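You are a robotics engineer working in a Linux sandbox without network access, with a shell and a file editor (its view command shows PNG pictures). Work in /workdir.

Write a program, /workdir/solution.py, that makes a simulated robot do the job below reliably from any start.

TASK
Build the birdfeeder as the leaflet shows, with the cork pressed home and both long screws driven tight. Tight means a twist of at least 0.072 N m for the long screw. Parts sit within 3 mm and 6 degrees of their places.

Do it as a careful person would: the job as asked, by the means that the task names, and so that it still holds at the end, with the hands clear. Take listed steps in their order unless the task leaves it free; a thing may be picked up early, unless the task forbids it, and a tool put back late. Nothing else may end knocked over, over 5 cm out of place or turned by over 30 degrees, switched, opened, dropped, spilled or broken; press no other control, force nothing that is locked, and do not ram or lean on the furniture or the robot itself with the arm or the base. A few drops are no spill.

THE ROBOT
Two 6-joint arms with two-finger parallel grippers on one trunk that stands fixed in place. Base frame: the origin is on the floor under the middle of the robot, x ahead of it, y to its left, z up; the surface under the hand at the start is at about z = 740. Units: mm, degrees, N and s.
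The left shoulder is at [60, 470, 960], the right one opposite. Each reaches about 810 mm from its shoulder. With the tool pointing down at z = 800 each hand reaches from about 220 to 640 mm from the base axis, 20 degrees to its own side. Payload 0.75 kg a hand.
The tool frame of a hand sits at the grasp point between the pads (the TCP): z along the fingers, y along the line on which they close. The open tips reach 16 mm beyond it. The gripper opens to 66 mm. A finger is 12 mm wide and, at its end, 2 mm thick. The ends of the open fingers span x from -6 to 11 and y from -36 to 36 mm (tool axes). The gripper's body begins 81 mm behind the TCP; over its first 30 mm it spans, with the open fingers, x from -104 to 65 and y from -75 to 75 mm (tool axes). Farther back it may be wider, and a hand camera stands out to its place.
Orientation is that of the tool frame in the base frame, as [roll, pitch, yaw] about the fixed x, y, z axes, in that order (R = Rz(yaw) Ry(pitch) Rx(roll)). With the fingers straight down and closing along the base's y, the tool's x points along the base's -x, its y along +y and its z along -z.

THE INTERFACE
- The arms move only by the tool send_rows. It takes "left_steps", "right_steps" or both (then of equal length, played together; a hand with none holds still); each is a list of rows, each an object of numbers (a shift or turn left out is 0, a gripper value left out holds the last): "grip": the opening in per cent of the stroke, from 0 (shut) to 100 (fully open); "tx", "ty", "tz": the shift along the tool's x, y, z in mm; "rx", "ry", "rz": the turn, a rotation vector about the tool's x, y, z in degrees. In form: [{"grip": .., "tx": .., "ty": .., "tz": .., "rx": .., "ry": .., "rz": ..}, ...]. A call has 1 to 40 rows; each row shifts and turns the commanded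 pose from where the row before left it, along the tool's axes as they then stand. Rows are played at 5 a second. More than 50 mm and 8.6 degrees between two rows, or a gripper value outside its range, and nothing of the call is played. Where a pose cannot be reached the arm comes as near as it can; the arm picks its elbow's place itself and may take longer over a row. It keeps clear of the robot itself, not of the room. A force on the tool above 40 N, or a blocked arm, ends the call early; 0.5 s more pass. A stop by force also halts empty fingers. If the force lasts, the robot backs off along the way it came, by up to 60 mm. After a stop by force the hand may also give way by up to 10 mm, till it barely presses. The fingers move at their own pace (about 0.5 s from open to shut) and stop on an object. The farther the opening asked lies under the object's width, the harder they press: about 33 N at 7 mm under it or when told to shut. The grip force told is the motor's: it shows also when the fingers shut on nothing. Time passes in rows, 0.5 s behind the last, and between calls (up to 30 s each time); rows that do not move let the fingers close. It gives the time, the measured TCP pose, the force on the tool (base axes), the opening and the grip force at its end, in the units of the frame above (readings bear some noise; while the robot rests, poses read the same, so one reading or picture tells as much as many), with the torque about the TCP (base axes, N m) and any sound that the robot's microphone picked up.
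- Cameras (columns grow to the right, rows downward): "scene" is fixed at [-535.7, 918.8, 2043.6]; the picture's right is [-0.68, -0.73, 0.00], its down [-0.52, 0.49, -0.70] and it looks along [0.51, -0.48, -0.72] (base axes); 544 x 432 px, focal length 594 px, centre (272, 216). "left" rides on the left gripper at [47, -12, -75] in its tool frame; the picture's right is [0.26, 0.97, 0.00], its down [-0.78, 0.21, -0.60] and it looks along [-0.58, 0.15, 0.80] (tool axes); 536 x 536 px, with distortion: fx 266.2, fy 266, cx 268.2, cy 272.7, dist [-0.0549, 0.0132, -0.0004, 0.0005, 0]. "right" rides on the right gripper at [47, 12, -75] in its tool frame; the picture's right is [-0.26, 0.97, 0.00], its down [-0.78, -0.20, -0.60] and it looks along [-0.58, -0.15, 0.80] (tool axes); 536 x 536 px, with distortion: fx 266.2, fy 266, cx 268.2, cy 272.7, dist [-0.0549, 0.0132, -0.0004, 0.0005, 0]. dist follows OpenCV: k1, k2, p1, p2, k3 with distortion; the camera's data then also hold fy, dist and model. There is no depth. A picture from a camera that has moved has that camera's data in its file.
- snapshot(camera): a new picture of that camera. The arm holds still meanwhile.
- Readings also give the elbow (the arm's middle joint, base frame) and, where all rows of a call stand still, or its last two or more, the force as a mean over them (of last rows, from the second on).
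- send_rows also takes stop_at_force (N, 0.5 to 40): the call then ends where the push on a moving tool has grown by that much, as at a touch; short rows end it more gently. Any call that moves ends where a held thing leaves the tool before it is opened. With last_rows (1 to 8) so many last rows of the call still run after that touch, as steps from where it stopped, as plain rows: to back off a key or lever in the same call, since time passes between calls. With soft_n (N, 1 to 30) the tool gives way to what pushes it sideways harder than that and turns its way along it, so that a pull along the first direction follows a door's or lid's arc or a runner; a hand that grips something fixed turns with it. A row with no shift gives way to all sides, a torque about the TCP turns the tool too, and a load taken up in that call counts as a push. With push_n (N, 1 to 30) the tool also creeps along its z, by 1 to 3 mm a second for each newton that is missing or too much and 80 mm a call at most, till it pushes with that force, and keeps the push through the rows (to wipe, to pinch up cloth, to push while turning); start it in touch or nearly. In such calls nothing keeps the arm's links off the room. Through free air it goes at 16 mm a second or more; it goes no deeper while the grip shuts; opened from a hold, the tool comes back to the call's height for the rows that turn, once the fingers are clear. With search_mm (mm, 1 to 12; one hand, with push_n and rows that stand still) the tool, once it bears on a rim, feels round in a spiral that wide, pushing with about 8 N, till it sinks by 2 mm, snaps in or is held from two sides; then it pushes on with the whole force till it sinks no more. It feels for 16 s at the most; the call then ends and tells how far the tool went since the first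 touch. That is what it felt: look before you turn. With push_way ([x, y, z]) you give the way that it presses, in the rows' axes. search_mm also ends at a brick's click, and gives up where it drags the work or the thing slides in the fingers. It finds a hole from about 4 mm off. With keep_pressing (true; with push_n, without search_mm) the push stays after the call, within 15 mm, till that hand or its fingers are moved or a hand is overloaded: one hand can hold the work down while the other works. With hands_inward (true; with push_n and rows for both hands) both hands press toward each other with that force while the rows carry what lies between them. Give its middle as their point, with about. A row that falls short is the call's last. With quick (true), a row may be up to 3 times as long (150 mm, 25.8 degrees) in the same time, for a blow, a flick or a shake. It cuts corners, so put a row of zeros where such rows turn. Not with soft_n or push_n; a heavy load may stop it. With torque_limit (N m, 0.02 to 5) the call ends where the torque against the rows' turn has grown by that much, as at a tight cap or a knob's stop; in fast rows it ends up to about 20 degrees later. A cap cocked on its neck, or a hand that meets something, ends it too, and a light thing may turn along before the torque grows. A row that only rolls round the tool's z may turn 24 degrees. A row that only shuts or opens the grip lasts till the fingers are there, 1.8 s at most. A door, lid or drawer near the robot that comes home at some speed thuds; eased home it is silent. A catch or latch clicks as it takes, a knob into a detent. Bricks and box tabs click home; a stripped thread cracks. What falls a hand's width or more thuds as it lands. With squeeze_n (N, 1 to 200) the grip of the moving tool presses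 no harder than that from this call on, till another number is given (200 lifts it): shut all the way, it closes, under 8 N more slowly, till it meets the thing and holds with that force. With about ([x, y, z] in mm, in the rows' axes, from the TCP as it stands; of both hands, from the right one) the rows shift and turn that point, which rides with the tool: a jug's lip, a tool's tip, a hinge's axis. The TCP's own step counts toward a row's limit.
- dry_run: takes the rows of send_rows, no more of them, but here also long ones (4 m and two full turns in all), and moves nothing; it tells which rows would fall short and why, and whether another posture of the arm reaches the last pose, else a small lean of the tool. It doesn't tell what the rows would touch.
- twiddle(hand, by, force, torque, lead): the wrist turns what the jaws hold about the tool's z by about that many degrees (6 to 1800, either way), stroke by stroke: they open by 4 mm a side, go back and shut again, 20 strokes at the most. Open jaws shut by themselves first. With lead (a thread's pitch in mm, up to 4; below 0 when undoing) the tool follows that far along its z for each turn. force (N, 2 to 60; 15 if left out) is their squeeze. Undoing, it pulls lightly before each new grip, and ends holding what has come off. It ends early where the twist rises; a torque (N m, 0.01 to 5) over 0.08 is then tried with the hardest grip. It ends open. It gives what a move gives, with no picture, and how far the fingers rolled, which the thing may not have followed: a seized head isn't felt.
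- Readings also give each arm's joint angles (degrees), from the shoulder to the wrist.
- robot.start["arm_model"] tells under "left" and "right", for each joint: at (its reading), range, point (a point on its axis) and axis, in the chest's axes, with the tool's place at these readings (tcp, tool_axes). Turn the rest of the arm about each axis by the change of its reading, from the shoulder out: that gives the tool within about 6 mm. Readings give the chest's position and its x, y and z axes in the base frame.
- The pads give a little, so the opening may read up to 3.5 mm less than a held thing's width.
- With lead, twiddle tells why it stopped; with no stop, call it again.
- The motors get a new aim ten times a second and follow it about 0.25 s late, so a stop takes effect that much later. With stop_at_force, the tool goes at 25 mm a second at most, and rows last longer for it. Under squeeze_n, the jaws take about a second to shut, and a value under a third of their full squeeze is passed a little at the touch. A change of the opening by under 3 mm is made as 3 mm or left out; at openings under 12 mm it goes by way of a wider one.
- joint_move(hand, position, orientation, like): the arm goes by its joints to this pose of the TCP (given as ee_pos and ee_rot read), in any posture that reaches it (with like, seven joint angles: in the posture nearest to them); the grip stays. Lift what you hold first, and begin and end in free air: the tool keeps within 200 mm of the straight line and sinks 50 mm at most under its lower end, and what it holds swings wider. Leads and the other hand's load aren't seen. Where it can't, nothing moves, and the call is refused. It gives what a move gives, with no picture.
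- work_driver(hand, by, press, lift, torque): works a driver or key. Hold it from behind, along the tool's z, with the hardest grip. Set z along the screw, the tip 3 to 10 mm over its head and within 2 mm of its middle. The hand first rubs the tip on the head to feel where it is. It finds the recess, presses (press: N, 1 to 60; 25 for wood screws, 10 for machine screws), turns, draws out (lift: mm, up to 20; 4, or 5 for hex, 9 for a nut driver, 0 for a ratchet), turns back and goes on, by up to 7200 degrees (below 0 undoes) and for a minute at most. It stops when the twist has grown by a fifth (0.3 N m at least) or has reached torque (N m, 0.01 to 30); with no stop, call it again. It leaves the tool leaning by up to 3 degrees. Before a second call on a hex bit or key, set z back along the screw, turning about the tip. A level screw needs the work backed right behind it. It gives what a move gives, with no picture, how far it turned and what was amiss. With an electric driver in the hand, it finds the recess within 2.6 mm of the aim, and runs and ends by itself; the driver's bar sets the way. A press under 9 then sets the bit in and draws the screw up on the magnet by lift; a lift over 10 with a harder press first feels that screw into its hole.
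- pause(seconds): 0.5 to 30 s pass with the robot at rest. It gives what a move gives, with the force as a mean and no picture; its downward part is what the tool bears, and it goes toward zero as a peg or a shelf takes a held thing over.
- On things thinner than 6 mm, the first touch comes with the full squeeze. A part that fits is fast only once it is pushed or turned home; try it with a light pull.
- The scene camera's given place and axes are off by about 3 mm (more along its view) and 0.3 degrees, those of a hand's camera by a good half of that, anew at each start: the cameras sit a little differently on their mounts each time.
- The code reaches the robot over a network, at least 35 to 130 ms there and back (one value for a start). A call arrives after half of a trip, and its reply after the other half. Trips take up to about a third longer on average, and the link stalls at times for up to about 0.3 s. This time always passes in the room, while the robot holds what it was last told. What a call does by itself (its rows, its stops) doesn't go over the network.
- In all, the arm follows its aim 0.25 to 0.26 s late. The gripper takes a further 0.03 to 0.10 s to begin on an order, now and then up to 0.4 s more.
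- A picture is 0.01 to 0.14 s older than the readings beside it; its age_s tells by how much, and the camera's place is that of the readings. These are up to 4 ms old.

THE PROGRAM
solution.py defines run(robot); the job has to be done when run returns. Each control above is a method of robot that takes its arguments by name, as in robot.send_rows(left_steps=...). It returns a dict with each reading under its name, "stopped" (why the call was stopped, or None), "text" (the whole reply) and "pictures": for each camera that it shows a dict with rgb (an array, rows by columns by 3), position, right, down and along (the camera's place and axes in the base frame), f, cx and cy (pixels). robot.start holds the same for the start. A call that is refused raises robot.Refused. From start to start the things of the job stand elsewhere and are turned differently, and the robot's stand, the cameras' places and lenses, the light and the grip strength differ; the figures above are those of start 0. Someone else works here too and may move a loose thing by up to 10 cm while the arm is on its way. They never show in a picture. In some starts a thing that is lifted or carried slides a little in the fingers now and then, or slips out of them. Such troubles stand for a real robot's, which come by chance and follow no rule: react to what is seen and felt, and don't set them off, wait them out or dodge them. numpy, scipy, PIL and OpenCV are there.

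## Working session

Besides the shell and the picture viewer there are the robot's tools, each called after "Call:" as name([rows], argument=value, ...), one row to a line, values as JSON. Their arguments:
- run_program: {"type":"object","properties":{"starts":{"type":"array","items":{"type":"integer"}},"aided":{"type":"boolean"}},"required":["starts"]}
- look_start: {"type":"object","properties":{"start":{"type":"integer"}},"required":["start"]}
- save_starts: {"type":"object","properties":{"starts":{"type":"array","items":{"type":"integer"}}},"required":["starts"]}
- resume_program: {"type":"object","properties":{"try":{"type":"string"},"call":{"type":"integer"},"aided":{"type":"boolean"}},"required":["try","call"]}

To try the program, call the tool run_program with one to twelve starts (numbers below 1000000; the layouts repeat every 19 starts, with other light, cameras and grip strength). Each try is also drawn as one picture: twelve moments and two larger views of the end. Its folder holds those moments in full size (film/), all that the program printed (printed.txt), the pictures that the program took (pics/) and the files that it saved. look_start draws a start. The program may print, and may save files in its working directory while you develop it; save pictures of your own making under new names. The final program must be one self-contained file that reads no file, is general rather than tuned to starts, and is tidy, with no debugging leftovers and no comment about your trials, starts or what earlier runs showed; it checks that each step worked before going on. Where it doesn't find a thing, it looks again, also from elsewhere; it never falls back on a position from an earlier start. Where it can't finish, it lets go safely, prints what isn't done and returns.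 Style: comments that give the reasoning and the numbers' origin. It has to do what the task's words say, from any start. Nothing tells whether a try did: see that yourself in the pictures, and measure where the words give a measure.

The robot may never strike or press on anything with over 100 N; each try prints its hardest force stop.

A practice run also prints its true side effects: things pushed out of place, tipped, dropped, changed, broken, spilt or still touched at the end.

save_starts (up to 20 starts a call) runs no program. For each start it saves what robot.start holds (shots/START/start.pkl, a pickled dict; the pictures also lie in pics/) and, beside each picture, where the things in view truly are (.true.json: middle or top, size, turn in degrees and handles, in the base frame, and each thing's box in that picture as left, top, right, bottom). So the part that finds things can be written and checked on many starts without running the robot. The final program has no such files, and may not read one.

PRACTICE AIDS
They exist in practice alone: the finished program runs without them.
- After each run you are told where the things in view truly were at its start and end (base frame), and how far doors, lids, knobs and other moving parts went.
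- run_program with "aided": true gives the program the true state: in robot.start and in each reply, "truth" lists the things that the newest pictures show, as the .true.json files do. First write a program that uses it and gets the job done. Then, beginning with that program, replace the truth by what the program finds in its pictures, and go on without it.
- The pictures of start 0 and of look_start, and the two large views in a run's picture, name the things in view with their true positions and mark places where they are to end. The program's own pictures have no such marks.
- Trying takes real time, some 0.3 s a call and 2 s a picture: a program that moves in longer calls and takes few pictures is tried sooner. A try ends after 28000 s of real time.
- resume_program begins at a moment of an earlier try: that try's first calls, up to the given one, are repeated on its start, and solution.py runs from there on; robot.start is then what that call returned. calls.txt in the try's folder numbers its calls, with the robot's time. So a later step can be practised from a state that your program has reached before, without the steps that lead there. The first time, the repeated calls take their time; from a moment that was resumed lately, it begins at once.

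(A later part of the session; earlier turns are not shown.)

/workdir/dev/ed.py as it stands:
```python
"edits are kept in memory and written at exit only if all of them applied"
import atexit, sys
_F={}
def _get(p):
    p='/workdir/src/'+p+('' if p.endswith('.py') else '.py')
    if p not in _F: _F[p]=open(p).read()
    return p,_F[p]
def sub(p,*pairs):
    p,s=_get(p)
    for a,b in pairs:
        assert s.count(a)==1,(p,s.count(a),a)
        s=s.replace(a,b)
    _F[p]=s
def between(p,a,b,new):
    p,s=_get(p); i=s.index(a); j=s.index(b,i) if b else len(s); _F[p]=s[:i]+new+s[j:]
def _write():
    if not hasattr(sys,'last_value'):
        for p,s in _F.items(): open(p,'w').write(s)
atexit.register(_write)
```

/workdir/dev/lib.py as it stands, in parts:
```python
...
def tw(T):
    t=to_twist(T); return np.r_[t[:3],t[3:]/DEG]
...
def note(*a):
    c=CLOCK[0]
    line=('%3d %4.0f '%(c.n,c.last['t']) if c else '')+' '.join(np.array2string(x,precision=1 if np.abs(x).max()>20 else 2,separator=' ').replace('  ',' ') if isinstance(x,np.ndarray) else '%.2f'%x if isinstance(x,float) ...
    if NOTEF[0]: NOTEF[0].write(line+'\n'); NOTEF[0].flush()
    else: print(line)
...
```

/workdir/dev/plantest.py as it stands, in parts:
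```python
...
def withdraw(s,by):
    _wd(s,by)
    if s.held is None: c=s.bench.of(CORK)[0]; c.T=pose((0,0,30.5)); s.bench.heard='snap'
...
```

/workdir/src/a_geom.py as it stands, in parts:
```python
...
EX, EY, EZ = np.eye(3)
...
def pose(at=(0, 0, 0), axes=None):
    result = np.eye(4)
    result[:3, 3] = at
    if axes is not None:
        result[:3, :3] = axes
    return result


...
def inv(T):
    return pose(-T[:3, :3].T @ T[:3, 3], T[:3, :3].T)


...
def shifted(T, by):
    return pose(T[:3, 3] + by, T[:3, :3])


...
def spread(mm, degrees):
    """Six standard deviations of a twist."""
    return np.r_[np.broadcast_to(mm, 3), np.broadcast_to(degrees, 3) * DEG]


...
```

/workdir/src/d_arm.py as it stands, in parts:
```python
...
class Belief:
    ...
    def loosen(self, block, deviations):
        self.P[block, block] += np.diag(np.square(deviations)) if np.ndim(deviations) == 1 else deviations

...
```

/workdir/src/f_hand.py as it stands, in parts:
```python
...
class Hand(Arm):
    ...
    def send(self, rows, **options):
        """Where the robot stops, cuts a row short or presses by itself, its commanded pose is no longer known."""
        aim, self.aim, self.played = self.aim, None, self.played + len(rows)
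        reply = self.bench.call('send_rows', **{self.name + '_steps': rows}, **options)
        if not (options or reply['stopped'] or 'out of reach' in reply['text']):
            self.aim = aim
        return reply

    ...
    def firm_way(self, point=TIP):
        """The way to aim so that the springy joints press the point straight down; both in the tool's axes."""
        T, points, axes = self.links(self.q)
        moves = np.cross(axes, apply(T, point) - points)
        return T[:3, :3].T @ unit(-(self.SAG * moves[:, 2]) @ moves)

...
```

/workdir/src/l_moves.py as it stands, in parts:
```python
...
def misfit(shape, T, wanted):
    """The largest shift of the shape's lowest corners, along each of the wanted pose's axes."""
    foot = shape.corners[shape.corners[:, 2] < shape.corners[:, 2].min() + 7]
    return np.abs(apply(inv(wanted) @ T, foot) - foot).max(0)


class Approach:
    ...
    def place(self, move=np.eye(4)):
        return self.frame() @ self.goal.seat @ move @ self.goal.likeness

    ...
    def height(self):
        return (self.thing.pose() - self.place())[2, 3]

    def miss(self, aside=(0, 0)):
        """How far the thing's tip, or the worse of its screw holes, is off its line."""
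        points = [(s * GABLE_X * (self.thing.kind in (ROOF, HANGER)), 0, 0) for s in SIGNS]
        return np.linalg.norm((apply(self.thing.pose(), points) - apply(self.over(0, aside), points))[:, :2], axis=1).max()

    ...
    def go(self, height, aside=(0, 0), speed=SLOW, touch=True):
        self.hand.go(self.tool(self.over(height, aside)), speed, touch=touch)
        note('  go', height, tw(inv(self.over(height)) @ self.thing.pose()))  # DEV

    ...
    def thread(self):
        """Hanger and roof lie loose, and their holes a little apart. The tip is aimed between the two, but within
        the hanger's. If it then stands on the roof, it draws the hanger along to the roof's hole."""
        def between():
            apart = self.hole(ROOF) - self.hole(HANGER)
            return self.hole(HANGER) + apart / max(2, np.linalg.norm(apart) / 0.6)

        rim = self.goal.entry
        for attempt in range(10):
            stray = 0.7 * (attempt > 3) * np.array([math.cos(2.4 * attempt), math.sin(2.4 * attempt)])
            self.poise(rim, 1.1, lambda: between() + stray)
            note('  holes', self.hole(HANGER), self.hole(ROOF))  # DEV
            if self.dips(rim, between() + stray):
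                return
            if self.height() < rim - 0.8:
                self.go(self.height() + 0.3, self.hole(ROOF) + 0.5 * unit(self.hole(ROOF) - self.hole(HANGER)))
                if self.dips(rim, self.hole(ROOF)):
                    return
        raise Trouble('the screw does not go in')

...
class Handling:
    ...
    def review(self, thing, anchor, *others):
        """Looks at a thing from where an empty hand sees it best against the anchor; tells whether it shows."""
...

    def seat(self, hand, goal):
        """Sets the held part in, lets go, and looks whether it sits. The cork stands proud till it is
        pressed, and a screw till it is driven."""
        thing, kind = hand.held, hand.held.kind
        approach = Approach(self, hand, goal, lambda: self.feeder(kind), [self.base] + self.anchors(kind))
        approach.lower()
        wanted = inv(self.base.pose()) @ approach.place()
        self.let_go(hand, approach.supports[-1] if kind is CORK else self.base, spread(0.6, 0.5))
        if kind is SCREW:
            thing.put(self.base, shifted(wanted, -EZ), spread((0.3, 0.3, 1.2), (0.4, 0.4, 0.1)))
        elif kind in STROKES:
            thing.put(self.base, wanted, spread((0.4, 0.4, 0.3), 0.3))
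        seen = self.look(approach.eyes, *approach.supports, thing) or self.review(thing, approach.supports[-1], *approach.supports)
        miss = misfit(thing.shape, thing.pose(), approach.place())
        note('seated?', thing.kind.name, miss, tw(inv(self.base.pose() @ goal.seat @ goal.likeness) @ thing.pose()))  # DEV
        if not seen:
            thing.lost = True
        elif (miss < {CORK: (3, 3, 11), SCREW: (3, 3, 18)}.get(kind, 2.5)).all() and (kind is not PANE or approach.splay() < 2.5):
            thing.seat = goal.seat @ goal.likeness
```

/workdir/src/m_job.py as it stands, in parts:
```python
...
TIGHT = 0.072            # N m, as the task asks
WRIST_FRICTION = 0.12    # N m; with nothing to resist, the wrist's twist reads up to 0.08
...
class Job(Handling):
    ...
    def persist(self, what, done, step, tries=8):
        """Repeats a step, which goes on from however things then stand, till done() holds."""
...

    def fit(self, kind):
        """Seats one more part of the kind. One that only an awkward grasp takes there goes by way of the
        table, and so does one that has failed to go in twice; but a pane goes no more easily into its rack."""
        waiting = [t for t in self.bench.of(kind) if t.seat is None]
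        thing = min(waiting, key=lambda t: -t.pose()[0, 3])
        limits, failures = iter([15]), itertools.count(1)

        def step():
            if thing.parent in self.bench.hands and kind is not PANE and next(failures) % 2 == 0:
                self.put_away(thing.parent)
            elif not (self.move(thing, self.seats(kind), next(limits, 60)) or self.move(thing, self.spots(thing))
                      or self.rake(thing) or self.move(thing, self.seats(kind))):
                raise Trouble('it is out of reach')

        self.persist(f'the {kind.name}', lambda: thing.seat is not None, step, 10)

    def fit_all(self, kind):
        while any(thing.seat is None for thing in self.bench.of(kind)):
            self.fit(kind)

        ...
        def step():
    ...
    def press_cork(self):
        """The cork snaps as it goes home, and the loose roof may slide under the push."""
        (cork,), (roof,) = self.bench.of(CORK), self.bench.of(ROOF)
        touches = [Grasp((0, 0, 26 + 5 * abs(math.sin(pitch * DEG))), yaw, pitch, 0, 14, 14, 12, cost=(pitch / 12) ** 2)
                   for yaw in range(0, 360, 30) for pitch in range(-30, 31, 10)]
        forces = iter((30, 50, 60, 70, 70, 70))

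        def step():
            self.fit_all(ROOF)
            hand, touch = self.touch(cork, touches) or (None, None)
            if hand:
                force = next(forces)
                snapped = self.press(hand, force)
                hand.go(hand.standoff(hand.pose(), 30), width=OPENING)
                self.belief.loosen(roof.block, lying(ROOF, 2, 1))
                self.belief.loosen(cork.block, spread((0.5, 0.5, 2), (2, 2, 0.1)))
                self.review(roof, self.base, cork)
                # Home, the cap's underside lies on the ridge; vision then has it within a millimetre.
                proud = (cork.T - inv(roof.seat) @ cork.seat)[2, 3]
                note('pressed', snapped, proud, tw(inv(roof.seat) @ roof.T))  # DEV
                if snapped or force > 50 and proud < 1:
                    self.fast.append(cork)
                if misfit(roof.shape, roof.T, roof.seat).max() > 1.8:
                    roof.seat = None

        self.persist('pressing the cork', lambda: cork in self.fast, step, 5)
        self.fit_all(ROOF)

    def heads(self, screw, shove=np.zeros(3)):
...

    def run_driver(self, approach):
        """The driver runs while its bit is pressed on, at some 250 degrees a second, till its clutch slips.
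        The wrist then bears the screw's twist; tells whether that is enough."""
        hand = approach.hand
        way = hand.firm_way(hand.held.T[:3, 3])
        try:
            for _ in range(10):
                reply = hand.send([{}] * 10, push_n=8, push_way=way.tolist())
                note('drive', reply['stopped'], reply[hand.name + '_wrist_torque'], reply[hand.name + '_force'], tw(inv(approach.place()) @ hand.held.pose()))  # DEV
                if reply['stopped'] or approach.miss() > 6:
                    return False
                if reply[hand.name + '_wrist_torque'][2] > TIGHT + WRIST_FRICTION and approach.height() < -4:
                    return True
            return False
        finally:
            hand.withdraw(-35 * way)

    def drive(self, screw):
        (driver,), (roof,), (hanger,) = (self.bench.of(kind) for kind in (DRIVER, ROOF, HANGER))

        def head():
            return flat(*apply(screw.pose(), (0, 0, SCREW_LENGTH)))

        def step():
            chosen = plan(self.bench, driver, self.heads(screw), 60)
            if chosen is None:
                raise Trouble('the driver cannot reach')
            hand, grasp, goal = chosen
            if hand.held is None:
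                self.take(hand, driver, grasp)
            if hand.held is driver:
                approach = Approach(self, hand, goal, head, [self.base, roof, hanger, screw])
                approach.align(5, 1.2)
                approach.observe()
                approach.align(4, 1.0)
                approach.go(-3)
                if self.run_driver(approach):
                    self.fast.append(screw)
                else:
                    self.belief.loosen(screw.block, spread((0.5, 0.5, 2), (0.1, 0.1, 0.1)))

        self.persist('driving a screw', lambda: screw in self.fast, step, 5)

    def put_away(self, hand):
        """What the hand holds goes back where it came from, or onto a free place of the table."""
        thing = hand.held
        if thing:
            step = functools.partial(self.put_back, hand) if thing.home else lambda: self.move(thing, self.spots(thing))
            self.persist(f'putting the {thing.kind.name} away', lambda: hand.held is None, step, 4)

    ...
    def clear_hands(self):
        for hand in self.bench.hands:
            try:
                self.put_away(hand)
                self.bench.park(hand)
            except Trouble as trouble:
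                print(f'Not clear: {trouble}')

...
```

```bash
cd /workdir; cat src/c_parts.py; sed -n 1,80p src/d_arm.py | grep -n "STAND" ; grep -n "STAND" -B3 -A6 src/d_arm.py | head -50; cat dev/lib.py dev/harness.py
```

```text
# ----------------------------------------------------------------------------
# The kit. Sizes are in mm, measured in close pictures of the parts. A thing's frame lies in the
# middle of its underside as it stands, with x along the feeder's ridge (a perch's: on its axis).
# ----------------------------------------------------------------------------
TABLE = 740.0
SIGNS = (-1, 1)
FLOOR = 16.0                     # the tray's floor
GABLE_X = 75.0                   # gables and screws stand this far from the middle
GABLE_HEIGHT = 100.0
RIDGE = FLOOR + GABLE_HEIGHT + 18.2   # the top of the roof's ridge board
SLOT = 28.2                      # the perch rack's slots lie this far from its middle
FOOT = 2.2                       # the hanger's foot
SCREW_LENGTH, SCREW_HEAD = 132.0, 4.0
THREAD = FLOOR + SCREW_LENGTH - SCREW_HEAD - RIDGE - FOOT   # a screw stands on the floor and is driven this far


def on_table(x, y, z):
    """Edges on the table are lost in their own shadow."""
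    return z < 0.5


def base_shape():
    prisms = [box(-110, 110, -75, 75, 0, FLOOR)]
    for s in SIGNS:
        prisms += [box(-110, 110, s * 67, s * 75, FLOOR, 28), box(s * 102, s * 110, -67, 67, FLOOR, 28),
                   box(s * 59.5, s * 65.5, -56.5, 56.5, FLOOR, 25), box(s * 84.5, s * 90.5, -56.5, 56.5, FLOOR, 25),
                   box(-59.5, 59.5, s * 20.8, s * 25.2, FLOOR, 21)]
        for t in SIGNS:
            prisms += [box(s * 65.5, s * 84.5, t * 50.5, t * 56.5, FLOOR, 25), box(s * 86, s * 110, t * 75, t * 107.3, 0, 10),
                       box(s * 86, s * 110, t * 80.7, t * 87.5, 10, 20), box(s * 86, s * 110, t * 100.5, t * 107.3, 10, 20),
                       box(s * 103, s * 110, t * 87.5, t * 100.5, 10, 20)]
    return Shape(prisms, [((s * GABLE_X, 0, FLOOR), EZ, 2.7, True) for s in SIGNS], skip=on_table)


def gable_shape():
    """The grooves, 4.4 wide and 6 deep, are in the +x face."""
    def outline(*ys):
        return [(ys[-1], 0), (ys[0], 0)] + [(y, min(100, 100 - 0.462 * (abs(y) - 22))) for y in ys]

    prisms = [Prism(outline(-50, -22, 22, 50), 0, -9, 3), Prism(outline(-34, -22, 22, 34), 0, 3, 9)]
    for s in SIGNS:
        prisms += [Prism(outline(s * 38.4, s * 50), 0, 3, 9), box(3, 9, s * 34, s * 38.4, 0, 22.5)]
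    return Shape(prisms, [((0, 0, 100), EZ, 3.35, True)], step=2.5)


def roof_shape():
    prisms = [box(-110, 110, -22, 22, 24.2, 42)]
    prisms += [Prism([(s * 22, 24.2), (s * 73.9, 0), (s * 74, 6.7), (s * 22, 31.1)], 0, -110, 110) for s in SIGNS]
    return Shape(prisms, [((x, 0, 42), EZ, r, True) for x, r in ((-GABLE_X, 3.7), (0, 13.5), (GABLE_X, 3.7))])


def hanger_shape():
    prisms, rings = [box(-60.4, 60.4, -11.9, 11.9, 35.6, 37.6), drum(12.5, 1, -2.4, 2.4, (49.7, 0))], []
    for s in SIGNS:
        prisms += [box(s * 60.4, s * 62.4, -11.9, 11.9, 0, 37.6), box(s * 62.4, s * 88, -11.9, 11.9, 0, FOOT)]
        rings += [((s * GABLE_X, 0, FOOT), EZ, 3.5, True), ((0, s * 2.4, 49.7), s * EY, 12.5, False),
                  ((0, s * 2.4, 49.7), s * EY, 7.9, True)]
    return Shape(prisms, rings, step=2)


def driver_shape():
    """From the bit's tip up: shaft, nose with the way bar, rounded body with a black pad on each x face."""
    c, r = 14.8, 6.2
    prisms = [Prism([(20.7, c), (c, 20.7), (-c, 20.7), (-20.7, c), (-20.7, -c), (-c, -20.7), (c, -20.7), (20.7, -c)],
                    2, 113, 219.5, False),
              drum(14, 2, 90, 113), drum(3, 2, 0, 90), box(-4.5, 4.5, -24, 24, 91, 102, False)]
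    rods, lines = [((0, 0, 96), (0, 0, 112), 14.1, 14.1), ((0, 0, 20), (0, 0, 84), 3.1, 3.1)], []
    for s, t in itertools.product(SIGNS, SIGNS):
        z = 166.2 + t * (53.8 - r)
        rods += [((s * c, t * c, 112.4 + r), (s * c, t * c, 220 - r), r, r, (s, t, 0)),
                 ((s * c, -c, z), (s * c, c, z), r, r, (s, 0, t)), ((-c, s * c, z), (c, s * c, z), r, r, (0, s, t))]
        lines += [((s * 21, t * 13.6, 126.2), (s * 21, t * 13.6, 190.5), s * EX, s * EX),
                  ((s * 21, -13.6, 158.3 + t * 32.2), (s * 21, 13.6, 158.3 + t * 32.2), s * EX, s * EX)]
    return Shape(prisms, (), rods, lines, step=2.5)


def pane_rack_shape():
    rails = [box(-84.8, 84.8, s * 30 + t * 2.4, s * 30 + t * 10, 7.6, 27.8) for s in SIGNS for t in SIGNS]
    return Shape([box(-84.8, 84.8, -49.7, 49.7, 0, 7.6)] + rails, skip=on_table)


def perch_rack_shape():
    prisms = [box(-62.3, 62.3, -5.8, 5.8, 0, 4.8)]
    for s in SIGNS:
        prisms += [box(s * 62.3, s * 78, -45, 45, 0, 9.7)]
        prisms += [box(s * 62.3, s * 78, c + t * 7.2, c + t * 11.6, 9.7, 15.7) for c in (-SLOT, SLOT) for t in SIGNS]
    return Shape(prisms, skip=on_table)


class Kind:
    """colour: its class in View.colours. least: the support below which a fit is taken for chance, some 0.7
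    of what a right one has. mass: kg, from its volume. symmetry: the turn about z that leaves it the same.
    lift: how far it must rise to come clear of a rack. entry: how deep it goes into its seat.
    rests: the poses in which it is found on the table."""

    def __init__(self, name, shape, colour, least, mass=0.0, symmetry=180, lift=25, entry=0, rests=(np.eye(4),)):
        self.name, self.shape, self.colour, self.least, self.mass = name, shape, colour, least, mass
        self.symmetry, self.lift, self.entry, self.rests = symmetry, lift, entry, rests


BASE = Kind('base', base_shape(), 'wood', 0.45, 0.35)
WEDGE = Kind('wedge', Shape([Prism([(-20, 0), (20, 0), (20, 12.7), (0, 31.8), (-20, 12.7)], 0, -59, 59)], step=2),
             'wood', 0.2, 0.05, entry=9)
PERCH = Kind('perch', Shape([drum(6, 0, -102, 102)], [((s * 102, 0, 0), s * EX, 6, False) for s in SIGNS],
                            [((-102, 0, 0), (102, 0, 0), 6, 6)], step=2),
             'pale', 0.28, 0.015, entry=10, rests=(pose((0, 0, 6)), pose((0, 0, 15.7))))
GABLE = Kind('gable', gable_shape(), 'wood', 0.3, 0.09, symmetry=360, entry=9)
PANE = Kind('pane', Shape([box(-71.4, 71.4, -1.5, 1.5, 0, 68)], step=2.5,
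                          skip=lambda x, y, z: (np.abs(x) > 68) & (np.abs(z - 34) > 31)),
            'grey', 0.22, 0.035, lift=32, entry=72)
ROOF = Kind('roof', roof_shape(), 'green', 0.4, 0.2, entry=6)
CORK = Kind('cork', Shape([drum(17, 2, 12, 23.3), drum(11.3, 2, 0, 12)],
                          [((0, 0, 23.2), EZ, 16.9, False), ((0, 0, 12.3), -EZ, 16.9, False)],
                          [((0, 0, 13), (0, 0, 22), 17, 17)], step=1.5), 'pale', 0.28, 0.005, symmetry=15, entry=12)
HANGER = Kind('hanger', hanger_shape(), 'grey', 0.25, 0.1)
SCREW = Kind('screw', Shape([drum(2, 2, 0, 128), drum(4.5, 2, 128, 132)],
                            [((0, 0, 131.8), EZ, 4.4, False), ((0, 0, 128), -EZ, 4.4, False), ((0, 0, 0.5), -EZ, 2.1, False)],
                            [((0, 0, 2), (0, 0, 127), 2.35, 2.35), ((0, 0, 128), (0, 0, 132), 4.5, 4.5)], step=2),
             'grey', 0.18, 0.013, symmetry=15, lift=68, entry=RIDGE + FOOT - FLOOR)
DRIVER = Kind('driver', driver_shape(), 'red', 0.18, 0.3, lift=78, rests=(pose((0, 0, 6)),))
PANE_RACK = Kind('pane rack', pane_rack_shape(), 'pale', 0.33)
PERCH_RACK = Kind('perch rack', perch_rack_shape(), 'pale', 0.3)
SCREW_BLOCK = Kind('screw block', Shape([box(-46, 46, -20.3, 20.3, 0, 62)], skip=on_table), 'pale', 0.3)
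DRIVER_BLOCK = Kind('driver block', Shape([box(-96, 96, -32, 32, 0, 70)],
                                          [((s * 41.5, 0, 70), EZ, 4, True) for s in SIGNS], skip=on_table), 'pale', 0.3)
HAND_DRIVER = Kind('hand driver', Shape([drum(18, 2, 90, 197), drum(3, 2, 70, 90)]), 'pale', 1.0)
LEAFLET = Kind('leaflet', Shape([Prism([(-96, 0), (96, 0), (57, 265)], 0, -210, 210, False)], step=6,
                                lines=[((s * 211, -93, 5), (s * 211, 55, 261), (0, -0.87, 0.5), s * EX) for s in SIGNS]
                                + [((-211, -93.5, 4.5), (211, -93.5, 4.5), (0, -0.87, 0.5), (0, -0.87, 0.5))]),
               'grey', 0.3, symmetry=360)

# Where the leaflet puts each part, in the base's frame.
SEATS = {
    WEDGE: [flat(0, 0, FLOOR)],
    PERCH: [flat(0, s * 94, 16) for s in SIGNS],
    GABLE: [flat(-GABLE_X, 0, FLOOR), flat(GABLE_X, 0, FLOOR, 180)],
    PANE: [flat(0, 36.2, FLOOR + 22.5), flat(0, -36.2, FLOOR + 22.5, 180)],
    ROOF: [flat(0, 0, RIDGE - 42)],
    CORK: [flat(0, 0, RIDGE - 12)],
    HANGER: [flat(0, 0, RIDGE)],
    SCREW: [flat(s * GABLE_X, 0, FLOOR) for s in SIGNS],
}
126-                box(-120, -40, -26, 26, -146, -89, False)]
127-
128-# The stand's table-like top as the robot keeps clear of it, and each arm's turret on it.
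129:STAND = Shape([box(-100, 175, -700, 700, 770, 837, False)] + [drum(95, 2, 837, 1000, (60, s * 470)) for s in SIGNS])
130-
131-
132-def rotation_y(a):
133-    c, s = math.cos(a), math.sin(a)
134-    return np.array([[c, 0, s], [0, 1, 0], [-s, 0, c]])
135-
import os
os.environ.setdefault('OMP_NUM_THREADS','1'); os.environ.setdefault('OPENBLAS_NUM_THREADS','1')
import glob, pickle, time, sys
for _f in sorted(glob.glob('/workdir/src/*.py')):
    exec(compile(open(_f).read(), _f, 'exec'))
np.set_printoptions(precision=2, suppress=True, linewidth=170)
cv2.setNumThreads(1)
def overlay(view, items, scale=2, rot=True, label=''):
    "items: (shape, T in camera frame, screens, colour)"
    im=np.clip(view.image,0,255).astype(np.uint8)[:,:,::-1]
    im=cv2.resize(im,None,fx=scale,fy=scale,interpolation=cv2.INTER_CUBIC)
    for shape,T,screens,col in items:
        rows=view.visible(shape,T,screens)
        if len(rows):
            for u,v in (view.lens.project(apply(T,rows[:,:3]))+.5)*scale-.5:
                im[min(int(round(v)),im.shape[0]-1),min(int(round(u)),im.shape[1]-1)]=col
    if rot: im=im[::-1,::-1].copy()
    cv2.putText(im,label,(3,14),0,0.5,(0,255,255),1)
    return im
def sheet(ims,cols,out):
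    ims=list(ims)
    H=max(i.shape[0] for i in ims);W=max(i.shape[1] for i in ims)
    ims=[cv2.copyMakeBorder(i,0,H-i.shape[0],0,W-i.shape[1],0) for i in ims]
    while len(ims)%cols: ims.append(ims[0]*0)
    cv2.imwrite(out,np.vstack([np.hstack(ims[i:i+cols]) for i in range(0,len(ims),cols)]))
def tw(T):
    t=to_twist(T); return np.r_[t[:3],t[3:]/DEG]
def sds(P):
    t=np.sqrt(np.diag(P)); return np.r_[t[:3],t[3:]/DEG]
def scatter(sets,label='',W=300,H=240):
    im=np.full((H,W,3),255,np.uint8); X=np.concatenate([s[0] for s in sets]); Y=np.concatenate([s[1] for s in sets])
    x0,x1,y0,y1=X.min(),X.max()+1e-6,Y.min(),Y.max()+1e-6
    for x,y,c in sets:
        for a,b in zip(x,y): cv2.circle(im,(int(5+(a-x0)/(x1-x0)*(W-10)),int(H-5-(b-y0)/(y1-y0)*(H-25))),2,c,-1)
    cv2.putText(im,'%s x%.2f..%.2f y%.2f..%.2f'%(label,x0,x1,y0,y1),(2,12),0,.4,(0,0,0)); cv2.rectangle(im,(0,0),(W-1,H-1),(150,150,150)); return im

NOTEF=[None]; CLOCK=[None]
def note(*a):
    c=CLOCK[0]
    line=('%3d %4.0f '%(c.n,c.last['t']) if c else '')+' '.join(np.array2string(x,precision=1 if np.abs(x).max()>20 else 2,separator=' ').replace('  ',' ') if isinstance(x,np.ndarray) else '%.2f'%x if isinstance(x,float) else str(x) for x in a)
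    if NOTEF[0]: NOTEF[0].write(line+'\n'); NOTEF[0].flush()
    else: print(line)
DOWN_T=pose(axes=DOWN)
CHECK=[None]
def checkpoint(job,what):
    if CHECK[0]: CHECK[0](job,what)
FITF=[None]
def record(back,*a):
    if FITF[0]: pickle.dump((CLOCK[0].n-back,)+a,FITF[0]); FITF[0].flush()
"dev only: runs the job with logging and checkpoints; tmp/resume.txt names a checkpoint to go on from"
import sys, os, pickle, time, traceback, json
sys.path.insert(0,'/workdir/dev')
import sol, wrap as W
import numpy as np
def consts():
    C={}
    for n,v in vars(sol).items():
        if isinstance(v,sol.Kind): C[n]=v; C[n+'.shape']=v.shape
    return C
class Pk(pickle.Pickler):
    def __init__(s,f,robot): super().__init__(f); s.ids={id(v):n for n,v in consts().items()}; s.ids[id(robot)]='robot'
    def persistent_id(s,o): return s.ids.get(id(o))
class Un(pickle.Unpickler):
    def __init__(s,f,robot): super().__init__(f); s.C=dict(consts(),robot=robot)
    def persistent_load(s,n): return s.C[n]
def save(job,what):
    r=job.bench.robot; sol.note('=====',what); views=job.survey.views; job.survey.views=[]
    shapes=[h.shapes for h in job.bench.hands]
    for h in job.bench.hands: h.shapes={}
    with open(f'ck{r.n}.pk','wb') as f: Pk(f,r).dump(job)
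    for h,s in zip(job.bench.hands,shapes): h.shapes=s
    job.survey.views=views
    stop=cfg().get('stop'); ctypes.CDLL('libc.so.6').malloc_trim(0)
    if open('notes.txt').read().count('TROUBLE')>=cfg().get('troubles',99): raise Stop
    if stop and stop in what: raise Stop
class Stop(BaseException): pass
def cfg():
    try: return json.load(open('/workdir/tmp/cfg.json'))
    except Exception: return {}
def restore(path,robot):
    with open(path,'rb') as f: job=Un(f,robot).load()
    for h in job.bench.hands: h.__dict__.setdefault('played',0); h.__dict__.setdefault('clarity',1.0)
    return job
import fcntl, ctypes
_find=sol.Survey.find
def find(s,*a,**k):
    with open('/workdir/tmp/lock%d'%(os.getpid()%2),'w') as f:
        try: return _find(s,*a,**k)
        finally: ctypes.CDLL('libc.so.6').malloc_trim(0)
sol.Survey.find=find
def run(robot,main=None):
    robot=W.Log(robot); sol.CLOCK[0]=robot; sol.NOTEF[0]=open('notes.txt','w'); sol.CHECK[0]=save; sol.FITF[0]=open('fits.pk','wb'); t0=time.time(); c0=time.process_time()
    ck=cfg().get('resume')
    if ck and robot.start['t']>0:
        def when(c):
            n=c.split('ck')[-1][:-3]
            return next(float(l.split()[1]) for l in open('/workdir/runs/'+c.split('/')[0]+'/notes.txt') if l.split()[0]==n)
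        ck=min(ck,key=lambda c:abs(when(c)-robot.start['t'])) if isinstance(ck,list) else ck; print('resumed',ck)
        job=restore('/workdir/runs/'+ck,robot); robot.n=int(ck.split('ck')[-1][:-3])
        if 'stage' in cfg(): job.stage=cfg()['stage']
        exec(cfg().get('patch',''),vars(sol),{'job':job})
    else: job=sol.Job(robot)
    try: (main or (lambda j: j.run() if hasattr(j,'run') else j.build()))(job)
    except Stop: print('stopped by cfg')
    except Exception: print(traceback.format_exc()[-900:])
    print('calls',robot.n,'sim %.0f real %.0f cpu %.0f'%(robot.last['t'],time.time()-t0,time.process_time()-c0),'MB',__import__('resource').getrusage(0).ru_maxrss//1024)
```

```bash
cd /workdir; for s in 65 74 71; do echo == $s; grep -n " drive \|=====.*driving\|head" runs/029_start$s/notes.txt | cut -c1-170 | head -48; done
```

```text
== 65
551:503 1148 head [ 0.01 0.01 -1.79 0.05 0.01 -0. ] [0.3 0.3 0.49 0.3 0.17 0.14]
558:505 1154 head [-0.18 0.03 -1.13 -0.2 -0.72 -0. ] [0.3 0.31 0.76 0.24 0.23 0.14]
559:505 1154 ===== driving a screw
587:528 1212 drive None [-0.09, 0.16, -0.06] [2.4, 4.8, 9.7] [ 0.23 1.4 -3.61 -1.1 -1.13 0.23]
588:529 1215 drive None [0.07, 0.01, -0.06] [-0.3, 1.9, 6.8] [-0.41 1.84 -3.62 -1.2 -1.23 0.25]
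589:530 1217 drive None [-0.15, 0.2, -0.07] [2.9, 4.0, 11.7] [-0.43 1.48 -3.72 -1.52 -1.4  0.18]
590:531 1220 drive None [0.09, -0.04, -0.06] [-1.7, 1.7, 6.9] [-0.53 1.58 -3.62 -1.52 -1.4  0.18]
591:532 1222 drive None [-0.12, 0.17, -0.06] [3.7, 3.4, 12.8] [-0.22 1.13 -3.63 -1.73 -1.59 0.21]
592:533 1225 drive None [-0.02, 0.0, -0.12] [-2.2, 0.1, 9.2] [-0.78 1.52 -3.63 -1.62 -1.5  0.19]
593:534 1227 drive None [-0.12, 0.14, -0.08] [-1.3, 3.0, 11.3] [-0.78 1.52 -3.63 -1.62 -1.5  0.19]
594:535 1230 drive None [-0.02, 0.02, -0.08] [-2.4, -1.0, 7.2] [-0.88 1.62 -3.73 -1.62 -1.5  0.2 ]
595:536 1233 drive None [0.0, 0.16, -0.09] [0.0, 1.5, 9.8] [-0.88 1.52 -3.73 -1.62 -1.5  0.2 ]
596:537 1235 drive None [0.05, -0.01, -0.06] [-3.0, -0.5, 7.8] [-0.98 1.53 -3.73 -1.62 -1.5  0.2 ]
597:538 1236 ===== driving a screw
617:550 1256 drive None [-0.26, 0.08, -0.12] [4.7, 2.7, 8.7] [-6.42 0.63 -9.42 -1.12 -0.67 -0.08]
618:551 1257 ===== driving a screw
636:561 1272 drive None [-0.1, -0.02, -0.12] [4.5, 3.5, 9.3] [ 0.92 -3.08 -2.29 -1.46 -1.29 0.07]
637:562 1274 drive None [0.18, -0.12, -0.11] [3.6, 3.7, 6.1] [ 2.07 -0.26 -5.33 -1.48 -1.59 0.22]
638:563 1277 drive None [0.22, -0.16, -0.08] [6.5, 6.2, 8.0] [ 2.57 -0.66 -6.74 -1.78 -1.88 0.38]
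639:564 1280 drive None [0.02, -0.24, 0.17] [6.1, 5.9, 10.0] [ 1.69 0.95 -8.64 -1.86 -1.98 0.71]
641:565 1282 drive None [0.18, -0.24, 0.39] [2.6, 4.8, 8.8] [ 2.19 3.28 -8.93 -1.79 -1.8  1.7 ]
642:566 1284 ===== driving a screw
662:578 1306 drive None [-0.15, 0.22, -0.05] [5.1, 8.2, 8.0] [ 2.11 0.29 -2.43 -1.01 -0.68 0.07]
663:579 1309 drive None [-0.12, 0.16, -0.09] [5.6, 8.4, 8.1] [ 2.49 0.49 -4.05 -1.22 -0.86 0.12]
664:580 1312 drive None [0.01, 0.02, -0.08] [5.2, 7.6, 8.8] [ 2.11 0.59 -5.96 -1.53 -0.94 0.18]
665:581 1314 drive None [-0.37, -0.16, 0.51] [6.0, 9.3, 10.3] [ 2.34 0.42 -7.42 -1.75 -0.77 1.3 ]
== 74
518:481 1112 head [-0.03 0.03 -0.23 -0.08 -0.13 0. ] [0.3 0.3 0.5 0.2 0.23 0.14]
525:483 1116 head [-0.03 0.02 -1.57 -0.04 0.  -0. ] [0.3 0.3 0.41 0.24 0.23 0.14]
526:483 1116 ===== driving a screw
552:503 1167 drive None [0.0, 0.13, 0.13] [5.2, 3.9, 9.5] [ 1.04 -2.27 -1.19 -1.3 -1.02 0.14]
553:504 1169 drive None [0.0, 0.21, 0.12] [4.4, 2.7, 12.2] [ 0.87 -2.03 -1.38 -1.51 -1.21 0.13]
554:505 1172 drive None [-0.04, 0.18, 0.09] [3.0, 2.5, 10.8] [ 0.91 -2.07 -1.37 -1.72 -1.3  0.13]
555:506 1174 drive None [0.03, 0.09, 0.12] [1.9, 1.5, 9.9] [ 0.41 -0.96 -1.18 -1.71 -1.3  0.13]
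556:507 1177 drive None [0.13, -0.04, 0.12] [1.0, -0.3, 8.1] [ 0.77 -1.24 -1.17 -1.82 -1.4  0.13]
557:508 1180 drive None [-0.01, 0.14, 0.14] [2.3, 1.2, 11.3] [ 0.67 -0.94 -1.17 -1.82 -1.4  0.13]
558:509 1182 drive None [0.02, 0.02, 0.13] [1.4, -0.1, 10.2] [ 0.35 -1.68 -1.07 -2.02 -1.39 0.13]
559:510 1185 drive None [0.04, -0.05, 0.13] [-0.3, -0.6, 10.8] [ 0.15 -1.58 -1.17 -2.02 -1.39 0.13]
560:511 1187 drive None [0.11, -0.08, 0.05] [-0.9, -0.4, 6.0] [ 0.15 -1.27 -1.07 -2.02 -1.39 0.13]
561:512 1190 drive None [-0.07, 0.09, 0.08] [1.5, 0.1, 12.5] [ 0.05 -1.17 -1.17 -2.02 -1.39 0.13]
562:513 1191 ===== driving a screw
579:522 1204 drive None [-0.11, 0.21, 0.02] [5.6, 4.7, 10.6] [-0.23 -0.44 -4.49 -1.08 -0.76 -0.17]
580:523 1207 drive None [0.05, 0.04, 0.02] [5.7, 3.6, 8.3] [-0.42 -0.3 -7.08 -1.29 -0.95 -0.19]
581:524 1210 drive None [-0.3, -0.23, 0.45] [6.1, 5.0, 11.0] [-0.27 -0.29 -8.58 -1.7 -1.05 0.49]
583:525 1211 ===== driving a screw
605:540 1244 drive None [-0.31, 0.27, 0.04] [5.8, 8.4, 10.8] [ 0.  -0.09 -3.61 0.45 -0.99 -0.1 ]
606:541 1247 drive None [-0.15, 0.11, 0.01] [6.2, 7.1, 10.1] [ 0.16 -0.03 -5.3  0.54 -1.3 -0.13]
607:542 1250 drive None [-0.12, 0.12, 0.0] [8.0, 8.4, 10.5] [-0.06 0.05 -7.09 0.64 -1.3 -0.14]
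609:543 1252 drive None [-0.09, -0.09, 0.69] [4.9, 5.4, 8.8] [ 0.48 2.51 -7.57 0.64 -1.82 1.03]
== 71
530:485 1183 head [ 0.08 0.11 1.07 -0.36 0.2  0. ] [0.3 0.3 0.58 0.21 0.25 0.14]
537:488 1189 head [ 0.01 0.03 -1.93 -0.09 0.07 -0. ] [0.3 0.3 0.52 0.2 0.3 0.14]
538:488 1189 ===== driving a screw
564:508 1242 drive None [0.02, 0.28, 0.09] [5.5, 3.8, 9.5] [ 0.53 0.23 -3.42 -0.9 -0.76 0.11]
565:509 1245 drive None [0.11, 0.11, 0.07] [6.7, 4.0, 10.4] [ 0.51 0.29 -5.29 -1.19 -0.93 -0.15]
566:510 1247 drive None [-0.3, -0.16, 0.38] [6.0, 4.8, 9.5] [ 0.56 0.57 -6.98 -1.51 -0.74 0.5 ]
568:511 1249 ===== driving a screw
585:520 1266 drive None [-0.07, 0.14, 0.12] [9.2, 9.7, 10.4] [-0.67 -1.  -3.62 -0.86 -0.77 -0.29]
586:521 1269 drive None [-0.09, 0.17, 0.11] [7.5, 7.9, 9.2] [-0.78 -0.64 -5.49 -0.95 -0.96 -0.45]
587:522 1272 drive None [-0.02, 0.13, 0.07] [6.9, 7.4, 9.4] [-0.88 -0.58 -7.19 -1.05 -1.06 -0.51]
589:523 1274 drive None [-0.13, -0.1, 0.33] [7.2, 9.3, 10.4] [-0.  0.42 -7.65 -1.47 -1.06 0.15]
```

```bash
cd /workdir; sed -n 1,125p src/d_arm.py; grep -h "heard" runs/029_*/notes.txt | cut -d' ' -f3- | sed 's/^ *[0-9]* //' | sort | uniq -c | sort -rn | head -20
```

```text
# ----------------------------------------------------------------------------
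# Belief: one Kalman filter over the arms' hidden errors and the poses of all things.
# ----------------------------------------------------------------------------
class Belief:
    """Each member owns a block of the state and has locate(): its pose in the room, and how a change
    of the state twists that pose (in the room's axes)."""
    SIZE = 204  # two arms of 30 numbers, and up to 24 things of 6

    def __init__(self):
        self.P = np.zeros((self.SIZE, self.SIZE))
        self.members, self.used = [], 0

    def enter(self, member, deviations):
        member.block = slice(self.used, self.used + len(deviations))
        self.used += len(deviations)
        self.members.append(member)
        self.reset(member.block, deviations)

    def reset(self, block, deviations):
        self.P[block, :] = self.P[:, block] = 0
        self.loosen(block, deviations)

    def loosen(self, block, deviations):
        self.P[block, block] += np.diag(np.square(deviations)) if np.ndim(deviations) == 1 else deviations

    def state(self):
        return self.P.copy(), [member.estimate() for member in self.members]

    def restore(self, state):
        self.P = state[0].copy()
        for member, estimate in zip(self.members, state[1]):
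            member.estimate(estimate)

    def relative(self, a, b):
        """b's pose in a's frame (the room's if a is None), and how the state twists it in b's own axes."""
        T, J = b.locate()
        Ta, Ja = a.locate() if a else (np.eye(4), 0)
        return inv(Ta) @ T, adjoint(inv(T)) @ (J - Ja)

    def doubt(self, a, b):
        G = self.relative(a, b)[1]
        return G @ self.P @ G.T

    def learn(self, a, b, T, weight, pull=0.0):
        """Takes in that b's pose in a's frame is T, twisted by what solves weight @ twist = pull."""
        total = np.zeros(self.SIZE)
        for _ in range(3):
            now, G = self.relative(a, b)
            PG = self.P @ G.T
            gain = PG @ np.linalg.inv(np.eye(6) + weight @ G @ PG)
            step = gain @ (pull + weight @ (to_twist(inv(now) @ T) + G @ total)) - total
            total += step
            for member in self.members:
                member.nudge(step[member.block])
            if np.abs((G @ step)[3:]).max() < 0.3 * DEG:
                break
        self.P -= gain @ weight @ PG.T
        self.P = (self.P + self.P.T) / 2


class Thing:
    """Its pose is kept in its parent's frame: the room (None), a hand, or the thing that it sits in."""

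    def __init__(self, belief, kind, T, deviations, parent=None):
        self.belief, self.kind, self.shape, self.T, self.parent = belief, kind, kind.shape, T, parent
        self.seat = None     # its place in the base's frame, once it sits there
        self.home = None     # the rack or block that it was taken from, and its pose in that
        self.lost = False
        belief.enter(self, deviations)

    def nudge(self, step):
        if step.any():
            self.T = self.T @ from_twist(step)

    def estimate(self, T=None):
        self.T = self.T if T is None else T
        return self.T

    def carriers(self):
        """Itself, and all that it rests in."""
        return [self] + (self.parent.carriers() if isinstance(self.parent, Thing) else [self.parent])

    def missing(self):
        return any(isinstance(carrier, Thing) and carrier.lost for carrier in self.carriers())

    def pose(self):
        return self.parent.pose() @ self.T if self.parent else self.T

    def locate(self):
        T, J = self.parent.locate() if self.parent else (np.eye(4), np.zeros((6, Belief.SIZE)))
        T = T @ self.T
        J[:, self.block] += adjoint(T)
        return T, J

    def pass_to(self, parent, deviations):
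        """Changes the parent and keeps the pose, which the change disturbs by about the deviations."""
        self.T, G = self.belief.relative(parent, self)
        P = self.belief.P
        P[self.block, :] = G @ P
        P[:, self.block] = P @ G.T
        self.parent = parent
        self.belief.loosen(self.block, deviations)

    def put(self, parent, T, deviations):
        self.parent, self.T = parent, T
        self.belief.reset(self.block, deviations)


# ----------------------------------------------------------------------------
# The arms. Link lengths and joint ranges are those of robot.start["arm_model"].
# ----------------------------------------------------------------------------
UPPER_ARM, FOREARM, WRIST = np.array([60.0, 0, 300]), 300.0, 199.8
LOWEST, HIGHEST = np.array([-175, -104, 2, -175, 8, -175]), np.array([175, 70, 178, 175, 126, 175])
REACH = 604.0  # of the wrist from the shoulder, with the arm all but stretched
TIP = np.array([3.5, 0, 16])  # the middle of the fingers' ends
OPENING = 66.0

# The gripper in the tool frame, from the task's figures and from its outline in the hand cameras.
# A finger's y counts outward from its pad.
FINGER = ([(x, y, 16) for x in (-1.2, 8.7) for y in (0, 1.5)] + [(-23, 5.5, -53), (-23, 27, -53), (20, 5, -37), (20, 22, -37)],
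          [(x, y, z) for x, z in ((19, -42), (26, -45), (28, -52), (20, -75), (-30, -75), (-30, -64), (-23, -53))
           for y in (6.5, 26.5)])
GRIPPER_BODY = [box(-38, 28, -76, 76, -108, -75, False), box(-40, 30, -25, 25, -170, -108, False),
     14 heard click
      8 heard snap
```

```bash
cd /workdir; cat > tmp/e.py <<'EOF'
exec(open('dev/ed.py').read())
sub('l_moves.py',("""            if self.height() < rim - 0.8:
                self.go(""","""            # Vision tells the tip's height only to 2 mm, which is as much as the hanger's foot is thick.
            if self.height() < rim + 1:
                self.go("""),
("""            thing.put(self.base, shifted(wanted, -EZ), spread((0.3, 0.3, 1.2), (0.4, 0.4, 0.1)))
""","""            self.stand(thing, wanted, 1.0)
"""),
("""    def seat(self, hand, goal):
""","""    def stand(self, screw, T, sunk):
        \"\"\"A screw's holes leave it a millimetre of play at the head. It has sunk by up to twice `sunk` mm.\"\"\"
        screw.put(self.base, shifted(T, -sunk * EZ), spread((0.3, 0.3, 1.2 * sunk), (0.4, 0.4, 0.1)))

    def seat(self, hand, goal):
"""))
between('m_job.py','    def run_driver(self, approach):','    def drive(self, screw):','''    def run_driver(self, approach):
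        """The driver runs while its bit is pressed on, and sinks by 1.8 mm a call, till its clutch slips. The
        wrist then bears the screw's twist; tells whether that is enough, and the screw is down."""
        hand, depths = approach.hand, []
        way = hand.firm_way(hand.held.T[:3, 3])
        try:
            while len(depths) < 3 or depths[-1] > depths[-3] + 0.8:
                reply = hand.send([{}] * 10, push_n=8, push_way=way.tolist())
                depths.append(FLOOR + SCREW_LENGTH - (hand.held.pose() - self.base.pose())[2, 3])
                note('drive', reply['stopped'], reply[hand.name + '_wrist_torque'], reply[hand.name + '_force'], depths[-1], tw(inv(approach.place()) @ hand.held.pose()))  # DEV
                if reply['stopped'] or approach.miss() > 6:
                    return False
                if reply[hand.name + '_wrist_torque'][2] > TIGHT + WRIST_FRICTION and depths[-1] > THREAD / 2:
                    return True
            return False
        finally:
            hand.withdraw(-35 * way)

''')
sub('m_job.py',("""                else:
                    self.belief.loosen(screw.block, spread((0.5, 0.5, 2), (0.1, 0.1, 0.1)))

        self.persist('driving a screw', lambda: screw in self.fast, step, 5)""","""                else:
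                    # A screw that stood beside its pilot hole mostly drops in as the bit leaves it.
                    self.stand(screw, screw.seat, 2.5)
                    self.review(screw, hanger, roof)

        self.persist('driving a screw', lambda: screw in self.fast, step, 10)"""),
("""        table, and so does one that has failed to go in twice; but a pane goes no more easily into its rack.\"\"\"""",
"""        table, and so does one that fails again and again; but a pane goes no more easily into its rack.\"\"\""""),
("""            if thing.parent in self.bench.hands and kind is not PANE and next(failures) % 2 == 0:
                self.put_away(thing.parent)
""","""            held = thing.parent in self.bench.hands
            if kind is SCREW and len(waiting) == 2 and self.astray(HANGER, 4.0):
                self.clear_hands()
                self.fit_all(HANGER)
            elif held and kind is not PANE and next(failures) % (3 if kind is SCREW else 2) == 0:
                self.put_away(thing.parent)
"""),
("""    def fit(self, kind):
""","""    def astray(self, kind, limit):
        \"\"\"Tells whether the roof or the hanger has slid off its seat by that much; it then counts as not fitted.\"\"\"
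        part, = self.bench.of(kind)
        if part.seat is not None and misfit(part.shape, part.T, part.seat).max() > limit:
            part.seat = None
        return part.seat is None

    def fit(self, kind):
"""),
("""                if misfit(roof.shape, roof.T, roof.seat).max() > 1.8:
                    roof.seat = None
""","""                if self.astray(ROOF, 1.8):
                    self.fit(ROOF)
"""),
("""        def step():
            self.fit_all(ROOF)
            hand, touch = self.touch(cork, touches)""","""        def step():
            hand, touch = self.touch(cork, touches)"""),
("""step, 5)
        self.fit_all(ROOF)
""","""step, 5)
"""))
sub('../dev/lib.py',("np.abs(x).max()>20","np.abs(x).max(initial=0)>20"))
EOF
python tmp/e.py; cat dev/ck.py dev/plantest.py dev/rp.py; grep -n "def \|class " src/b_shape.py src/a_geom.py
```

```text
"load a checkpoint offline: job, L, first = open_ck('019',438); view(n) gives the picture of call n as a View"
import sys; sys.path.insert(0,'/workdir/dev')
import sol, harness, wrap as W
from sol import *
def open_ck(run,n):
    global L,first,job
    run=glob.glob('/workdir/runs/'+run+'*')[0]; L=W.load(run)
    first=int(open(run+'/notes.txt').readline().split()[0]) if L[0][2]['t']>0 else 0
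    job=harness.restore(f'{run}/ck{n}.pk',None); return job,L,first
def view(n):
    (nm,p),=W.unpack(L[n-first][2])['pictures'].items(); h=getattr(job.bench,nm)
    w=next(l[2][nm+'_grip_width'] for l in L[n-first::-1] if nm+'_grip_width' in l[2])
    return View(h,p,h.solve(given_pose(p)@inv(h.mount)),w)
def crop(v,things,centre,r=40,size=480,draw=True):
    c=v.lens.project(apply(inv(v.pose()),[centre]))[0]; sc=size/(2*r)
    M=np.array([[-sc,0,size/2+sc*c[0]],[0,-sc,size/2+sc*c[1]]])
    im=cv2.warpAffine(np.clip(v.image,0,255).astype(np.uint8)[:,:,::-1],M,(size,size),flags=cv2.INTER_CUBIC)
    for i,t in enumerate(things if draw else []):
        T=inv(v.pose())@t.pose(); rows=v.visible(t.shape,T,job.bench.screens(v,t)[:-1])
        for u,w in v.lens.project(apply(T,rows[:,:3]))@M[:,:2].T+M[:,2]:
            cv2.circle(im,(int(round(u)),int(round(w))),2,[(0,255,255),(255,255,0),(0,0,255),(255,0,255)][i%4],-1)
    return im
"offline: the whole job with a perfect world (no pictures)"
exec(open('/workdir/dev/sv.py').read())
from fake import Fake
import traceback
Hand.lag=lambda s,q,way: np.zeros(6)
def open_to(s,w):
    if w==0: w=getattr(s,'next_size',0)
    s.send([{'grip':s.grip_of(w)}]); return w
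Hand.open_to=open_to
_close=Handling.close_on
def close_on(s,hand,thing,grasp): hand.next_size=grasp.size; return _close(s,hand,thing,grasp)
Handling.close_on=close_on
def look(s,eyes,*things): s.bench.robot.n+=len(eyes); s.bench.robot.pics+=len(eyes); return True
Handling.look=look
_let=Handling.let_go
def let_go(s,hand,parent,dev):
    t=hand.held; _let(s,hand,parent,dev)
    if parent is s.base and t.kind in (ROOF,HANGER): t.T=shifted(t.T,2*EZ)
Handling.let_go=let_go
_wd=Hand.withdraw
def withdraw(s,by):
    _wd(s,by)
    if s.held is None: c=s.bench.of(CORK)[0]; c.T=pose((0,0,30.5)); s.bench.heard='snap'
Hand.withdraw=withdraw
Job.run_driver=lambda s,a:(a.hand.withdraw(-30*EZ),True)[1]
Survey.draw_outlooks=lambda s,h:[]
LEAF={0:(742,184,-87),1:(749,279,-100),2:(783,232,-86),3:(795,116,-88),4:(793,302,-91),5:(717,222,-96),6:(675,123,-86),7:(755,214,-91),8:(785,238,-87),9:(668,260,-99),10:(768,224,-99)}
def stock(s):
    b=s.bench; tr=truths(LAY[b.robot.layout]); sx=[T for k,T in tr if k is PANE_RACK][0][0,3]-490
    x,y,a=LEAF.get(b.robot.layout,(740+sx,200,-90)); tr.append((LEAFLET,flat(x,y,740,a)))
    for k,T in tr:
        if k not in (PANE,SCREW,HAND_DRIVER):
            if k is PERCH: T=flat(*T[:2,3],746 if T[2,3]<750 else 755.7,yaw_of(T))
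            s.fill(b.add(k,T,lying(k,1,1)))
    s.base=b.of(BASE)[0]; b.unseen=[]; b.park(b.left); b.park(b.right)
Survey.take_stock=stock
print_=print
for lay in map(int,sys.argv[1].split(',')):
    r=Fake(globals(),lay); r.layout=lay; r.pics=0; t0=time.time(); NOTEF[0]=open(f'/workdir/tmp/plan{lay}.txt','w')
    msgs=[]; print=lambda *a,**k: msgs.append(a[0])
    try: j=Job(r); j.run(); res=''
    except Trouble as e: res='TROUBLE '+str(e)
    except Exception: res=traceback.format_exc()
    L=open(f'/workdir/tmp/plan{lay}.txt').read().split('\n')
    print_(lay,res,set(msgs),'calls',r.n,'pics',r.pics,'sim %.0f'%r.t,'cpu %.0f'%(time.time()-t0),' '.join(l.split()[1][:3]+l.split()[2][0]+'%.0f'%float(l.split()[4]) for l in L if l.startswith('plan')),[l[4:] for l in L if l.startswith('way')][:1],flush=True)
"python dev/rp.py RUN ck until [patch]: replays a run from a checkpoint with the present code; notes to stdout"
import sys; sys.path.insert(0,'/workdir/dev')
import glob, sol, harness, wrap as W
run=glob.glob('/workdir/runs/'+sys.argv[1]+'*')[0]; n=int(sys.argv[2])
R=W.Replay(run,min(int(sys.argv[3]),len(W.load(run))-1)); R.n=n; R.last=next(l[2] for l in R.L[n::-1] if 'left_ee_pos' in l[2])
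job=harness.restore(f'{run}/ck{n}.pk',R); sol.CLOCK[0]=R; sol.NOTEF[0]=sys.stdout
for h in job.bench.hands: h.__dict__.setdefault('played',0)
if len(sys.argv)>4: exec(sys.argv[4],vars(sol),{'job':job})
try: job.run()
except R.End as e: print('END',e)
src/b_shape.py:4:class Prism:
src/b_shape.py:7:    def __init__(self, outline, axis, low, high, sharp=True):
src/b_shape.py:23:class Hull:
src/b_shape.py:27:    def __init__(self, points):
src/b_shape.py:35:def box(x0, x1, y0, y1, z0, z1, sharp=True):
src/b_shape.py:39:def drum(radius, axis, low, high, centre=(0, 0)):
src/b_shape.py:45:class Shape:
src/b_shape.py:50:    def __init__(self, prisms, rings=(), rods=(), lines=(), step=3.0, skip=None):
src/b_shape.py:89:    def distance(self, points):
src/b_shape.py:94:    def near(self, points, reach):
src/b_shape.py:97:    def hides(self, eye, points, margin=-0.15):
src/b_shape.py:112:    def edges(self, eye):
src/b_shape.py:136:def gap(a, Ta, b, Tb, enough=25.0):
src/a_geom.py:17:def turn(axis, degrees):
src/a_geom.py:21:def pose(at=(0, 0, 0), axes=None):
src/a_geom.py:29:def flat(x, y, z, yaw=0.0):
src/a_geom.py:34:def inv(T):
src/a_geom.py:38:def apply(T, points):
src/a_geom.py:42:def shifted(T, by):
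src/a_geom.py:46:def from_twist(twist):
src/a_geom.py:51:def to_twist(T):
src/a_geom.py:60:def skew(v):
src/a_geom.py:64:def adjoint(T):
src/a_geom.py:72:def unit(v):
src/a_geom.py:77:def wrap(degrees, period=360.0):
src/a_geom.py:81:def heading(v):
src/a_geom.py:85:def yaw_of(T):
src/a_geom.py:89:def angle_between(a, b):
src/a_geom.py:93:def spread(mm, degrees):
src/a_geom.py:98:def scatter_about(frame, deviations):
```

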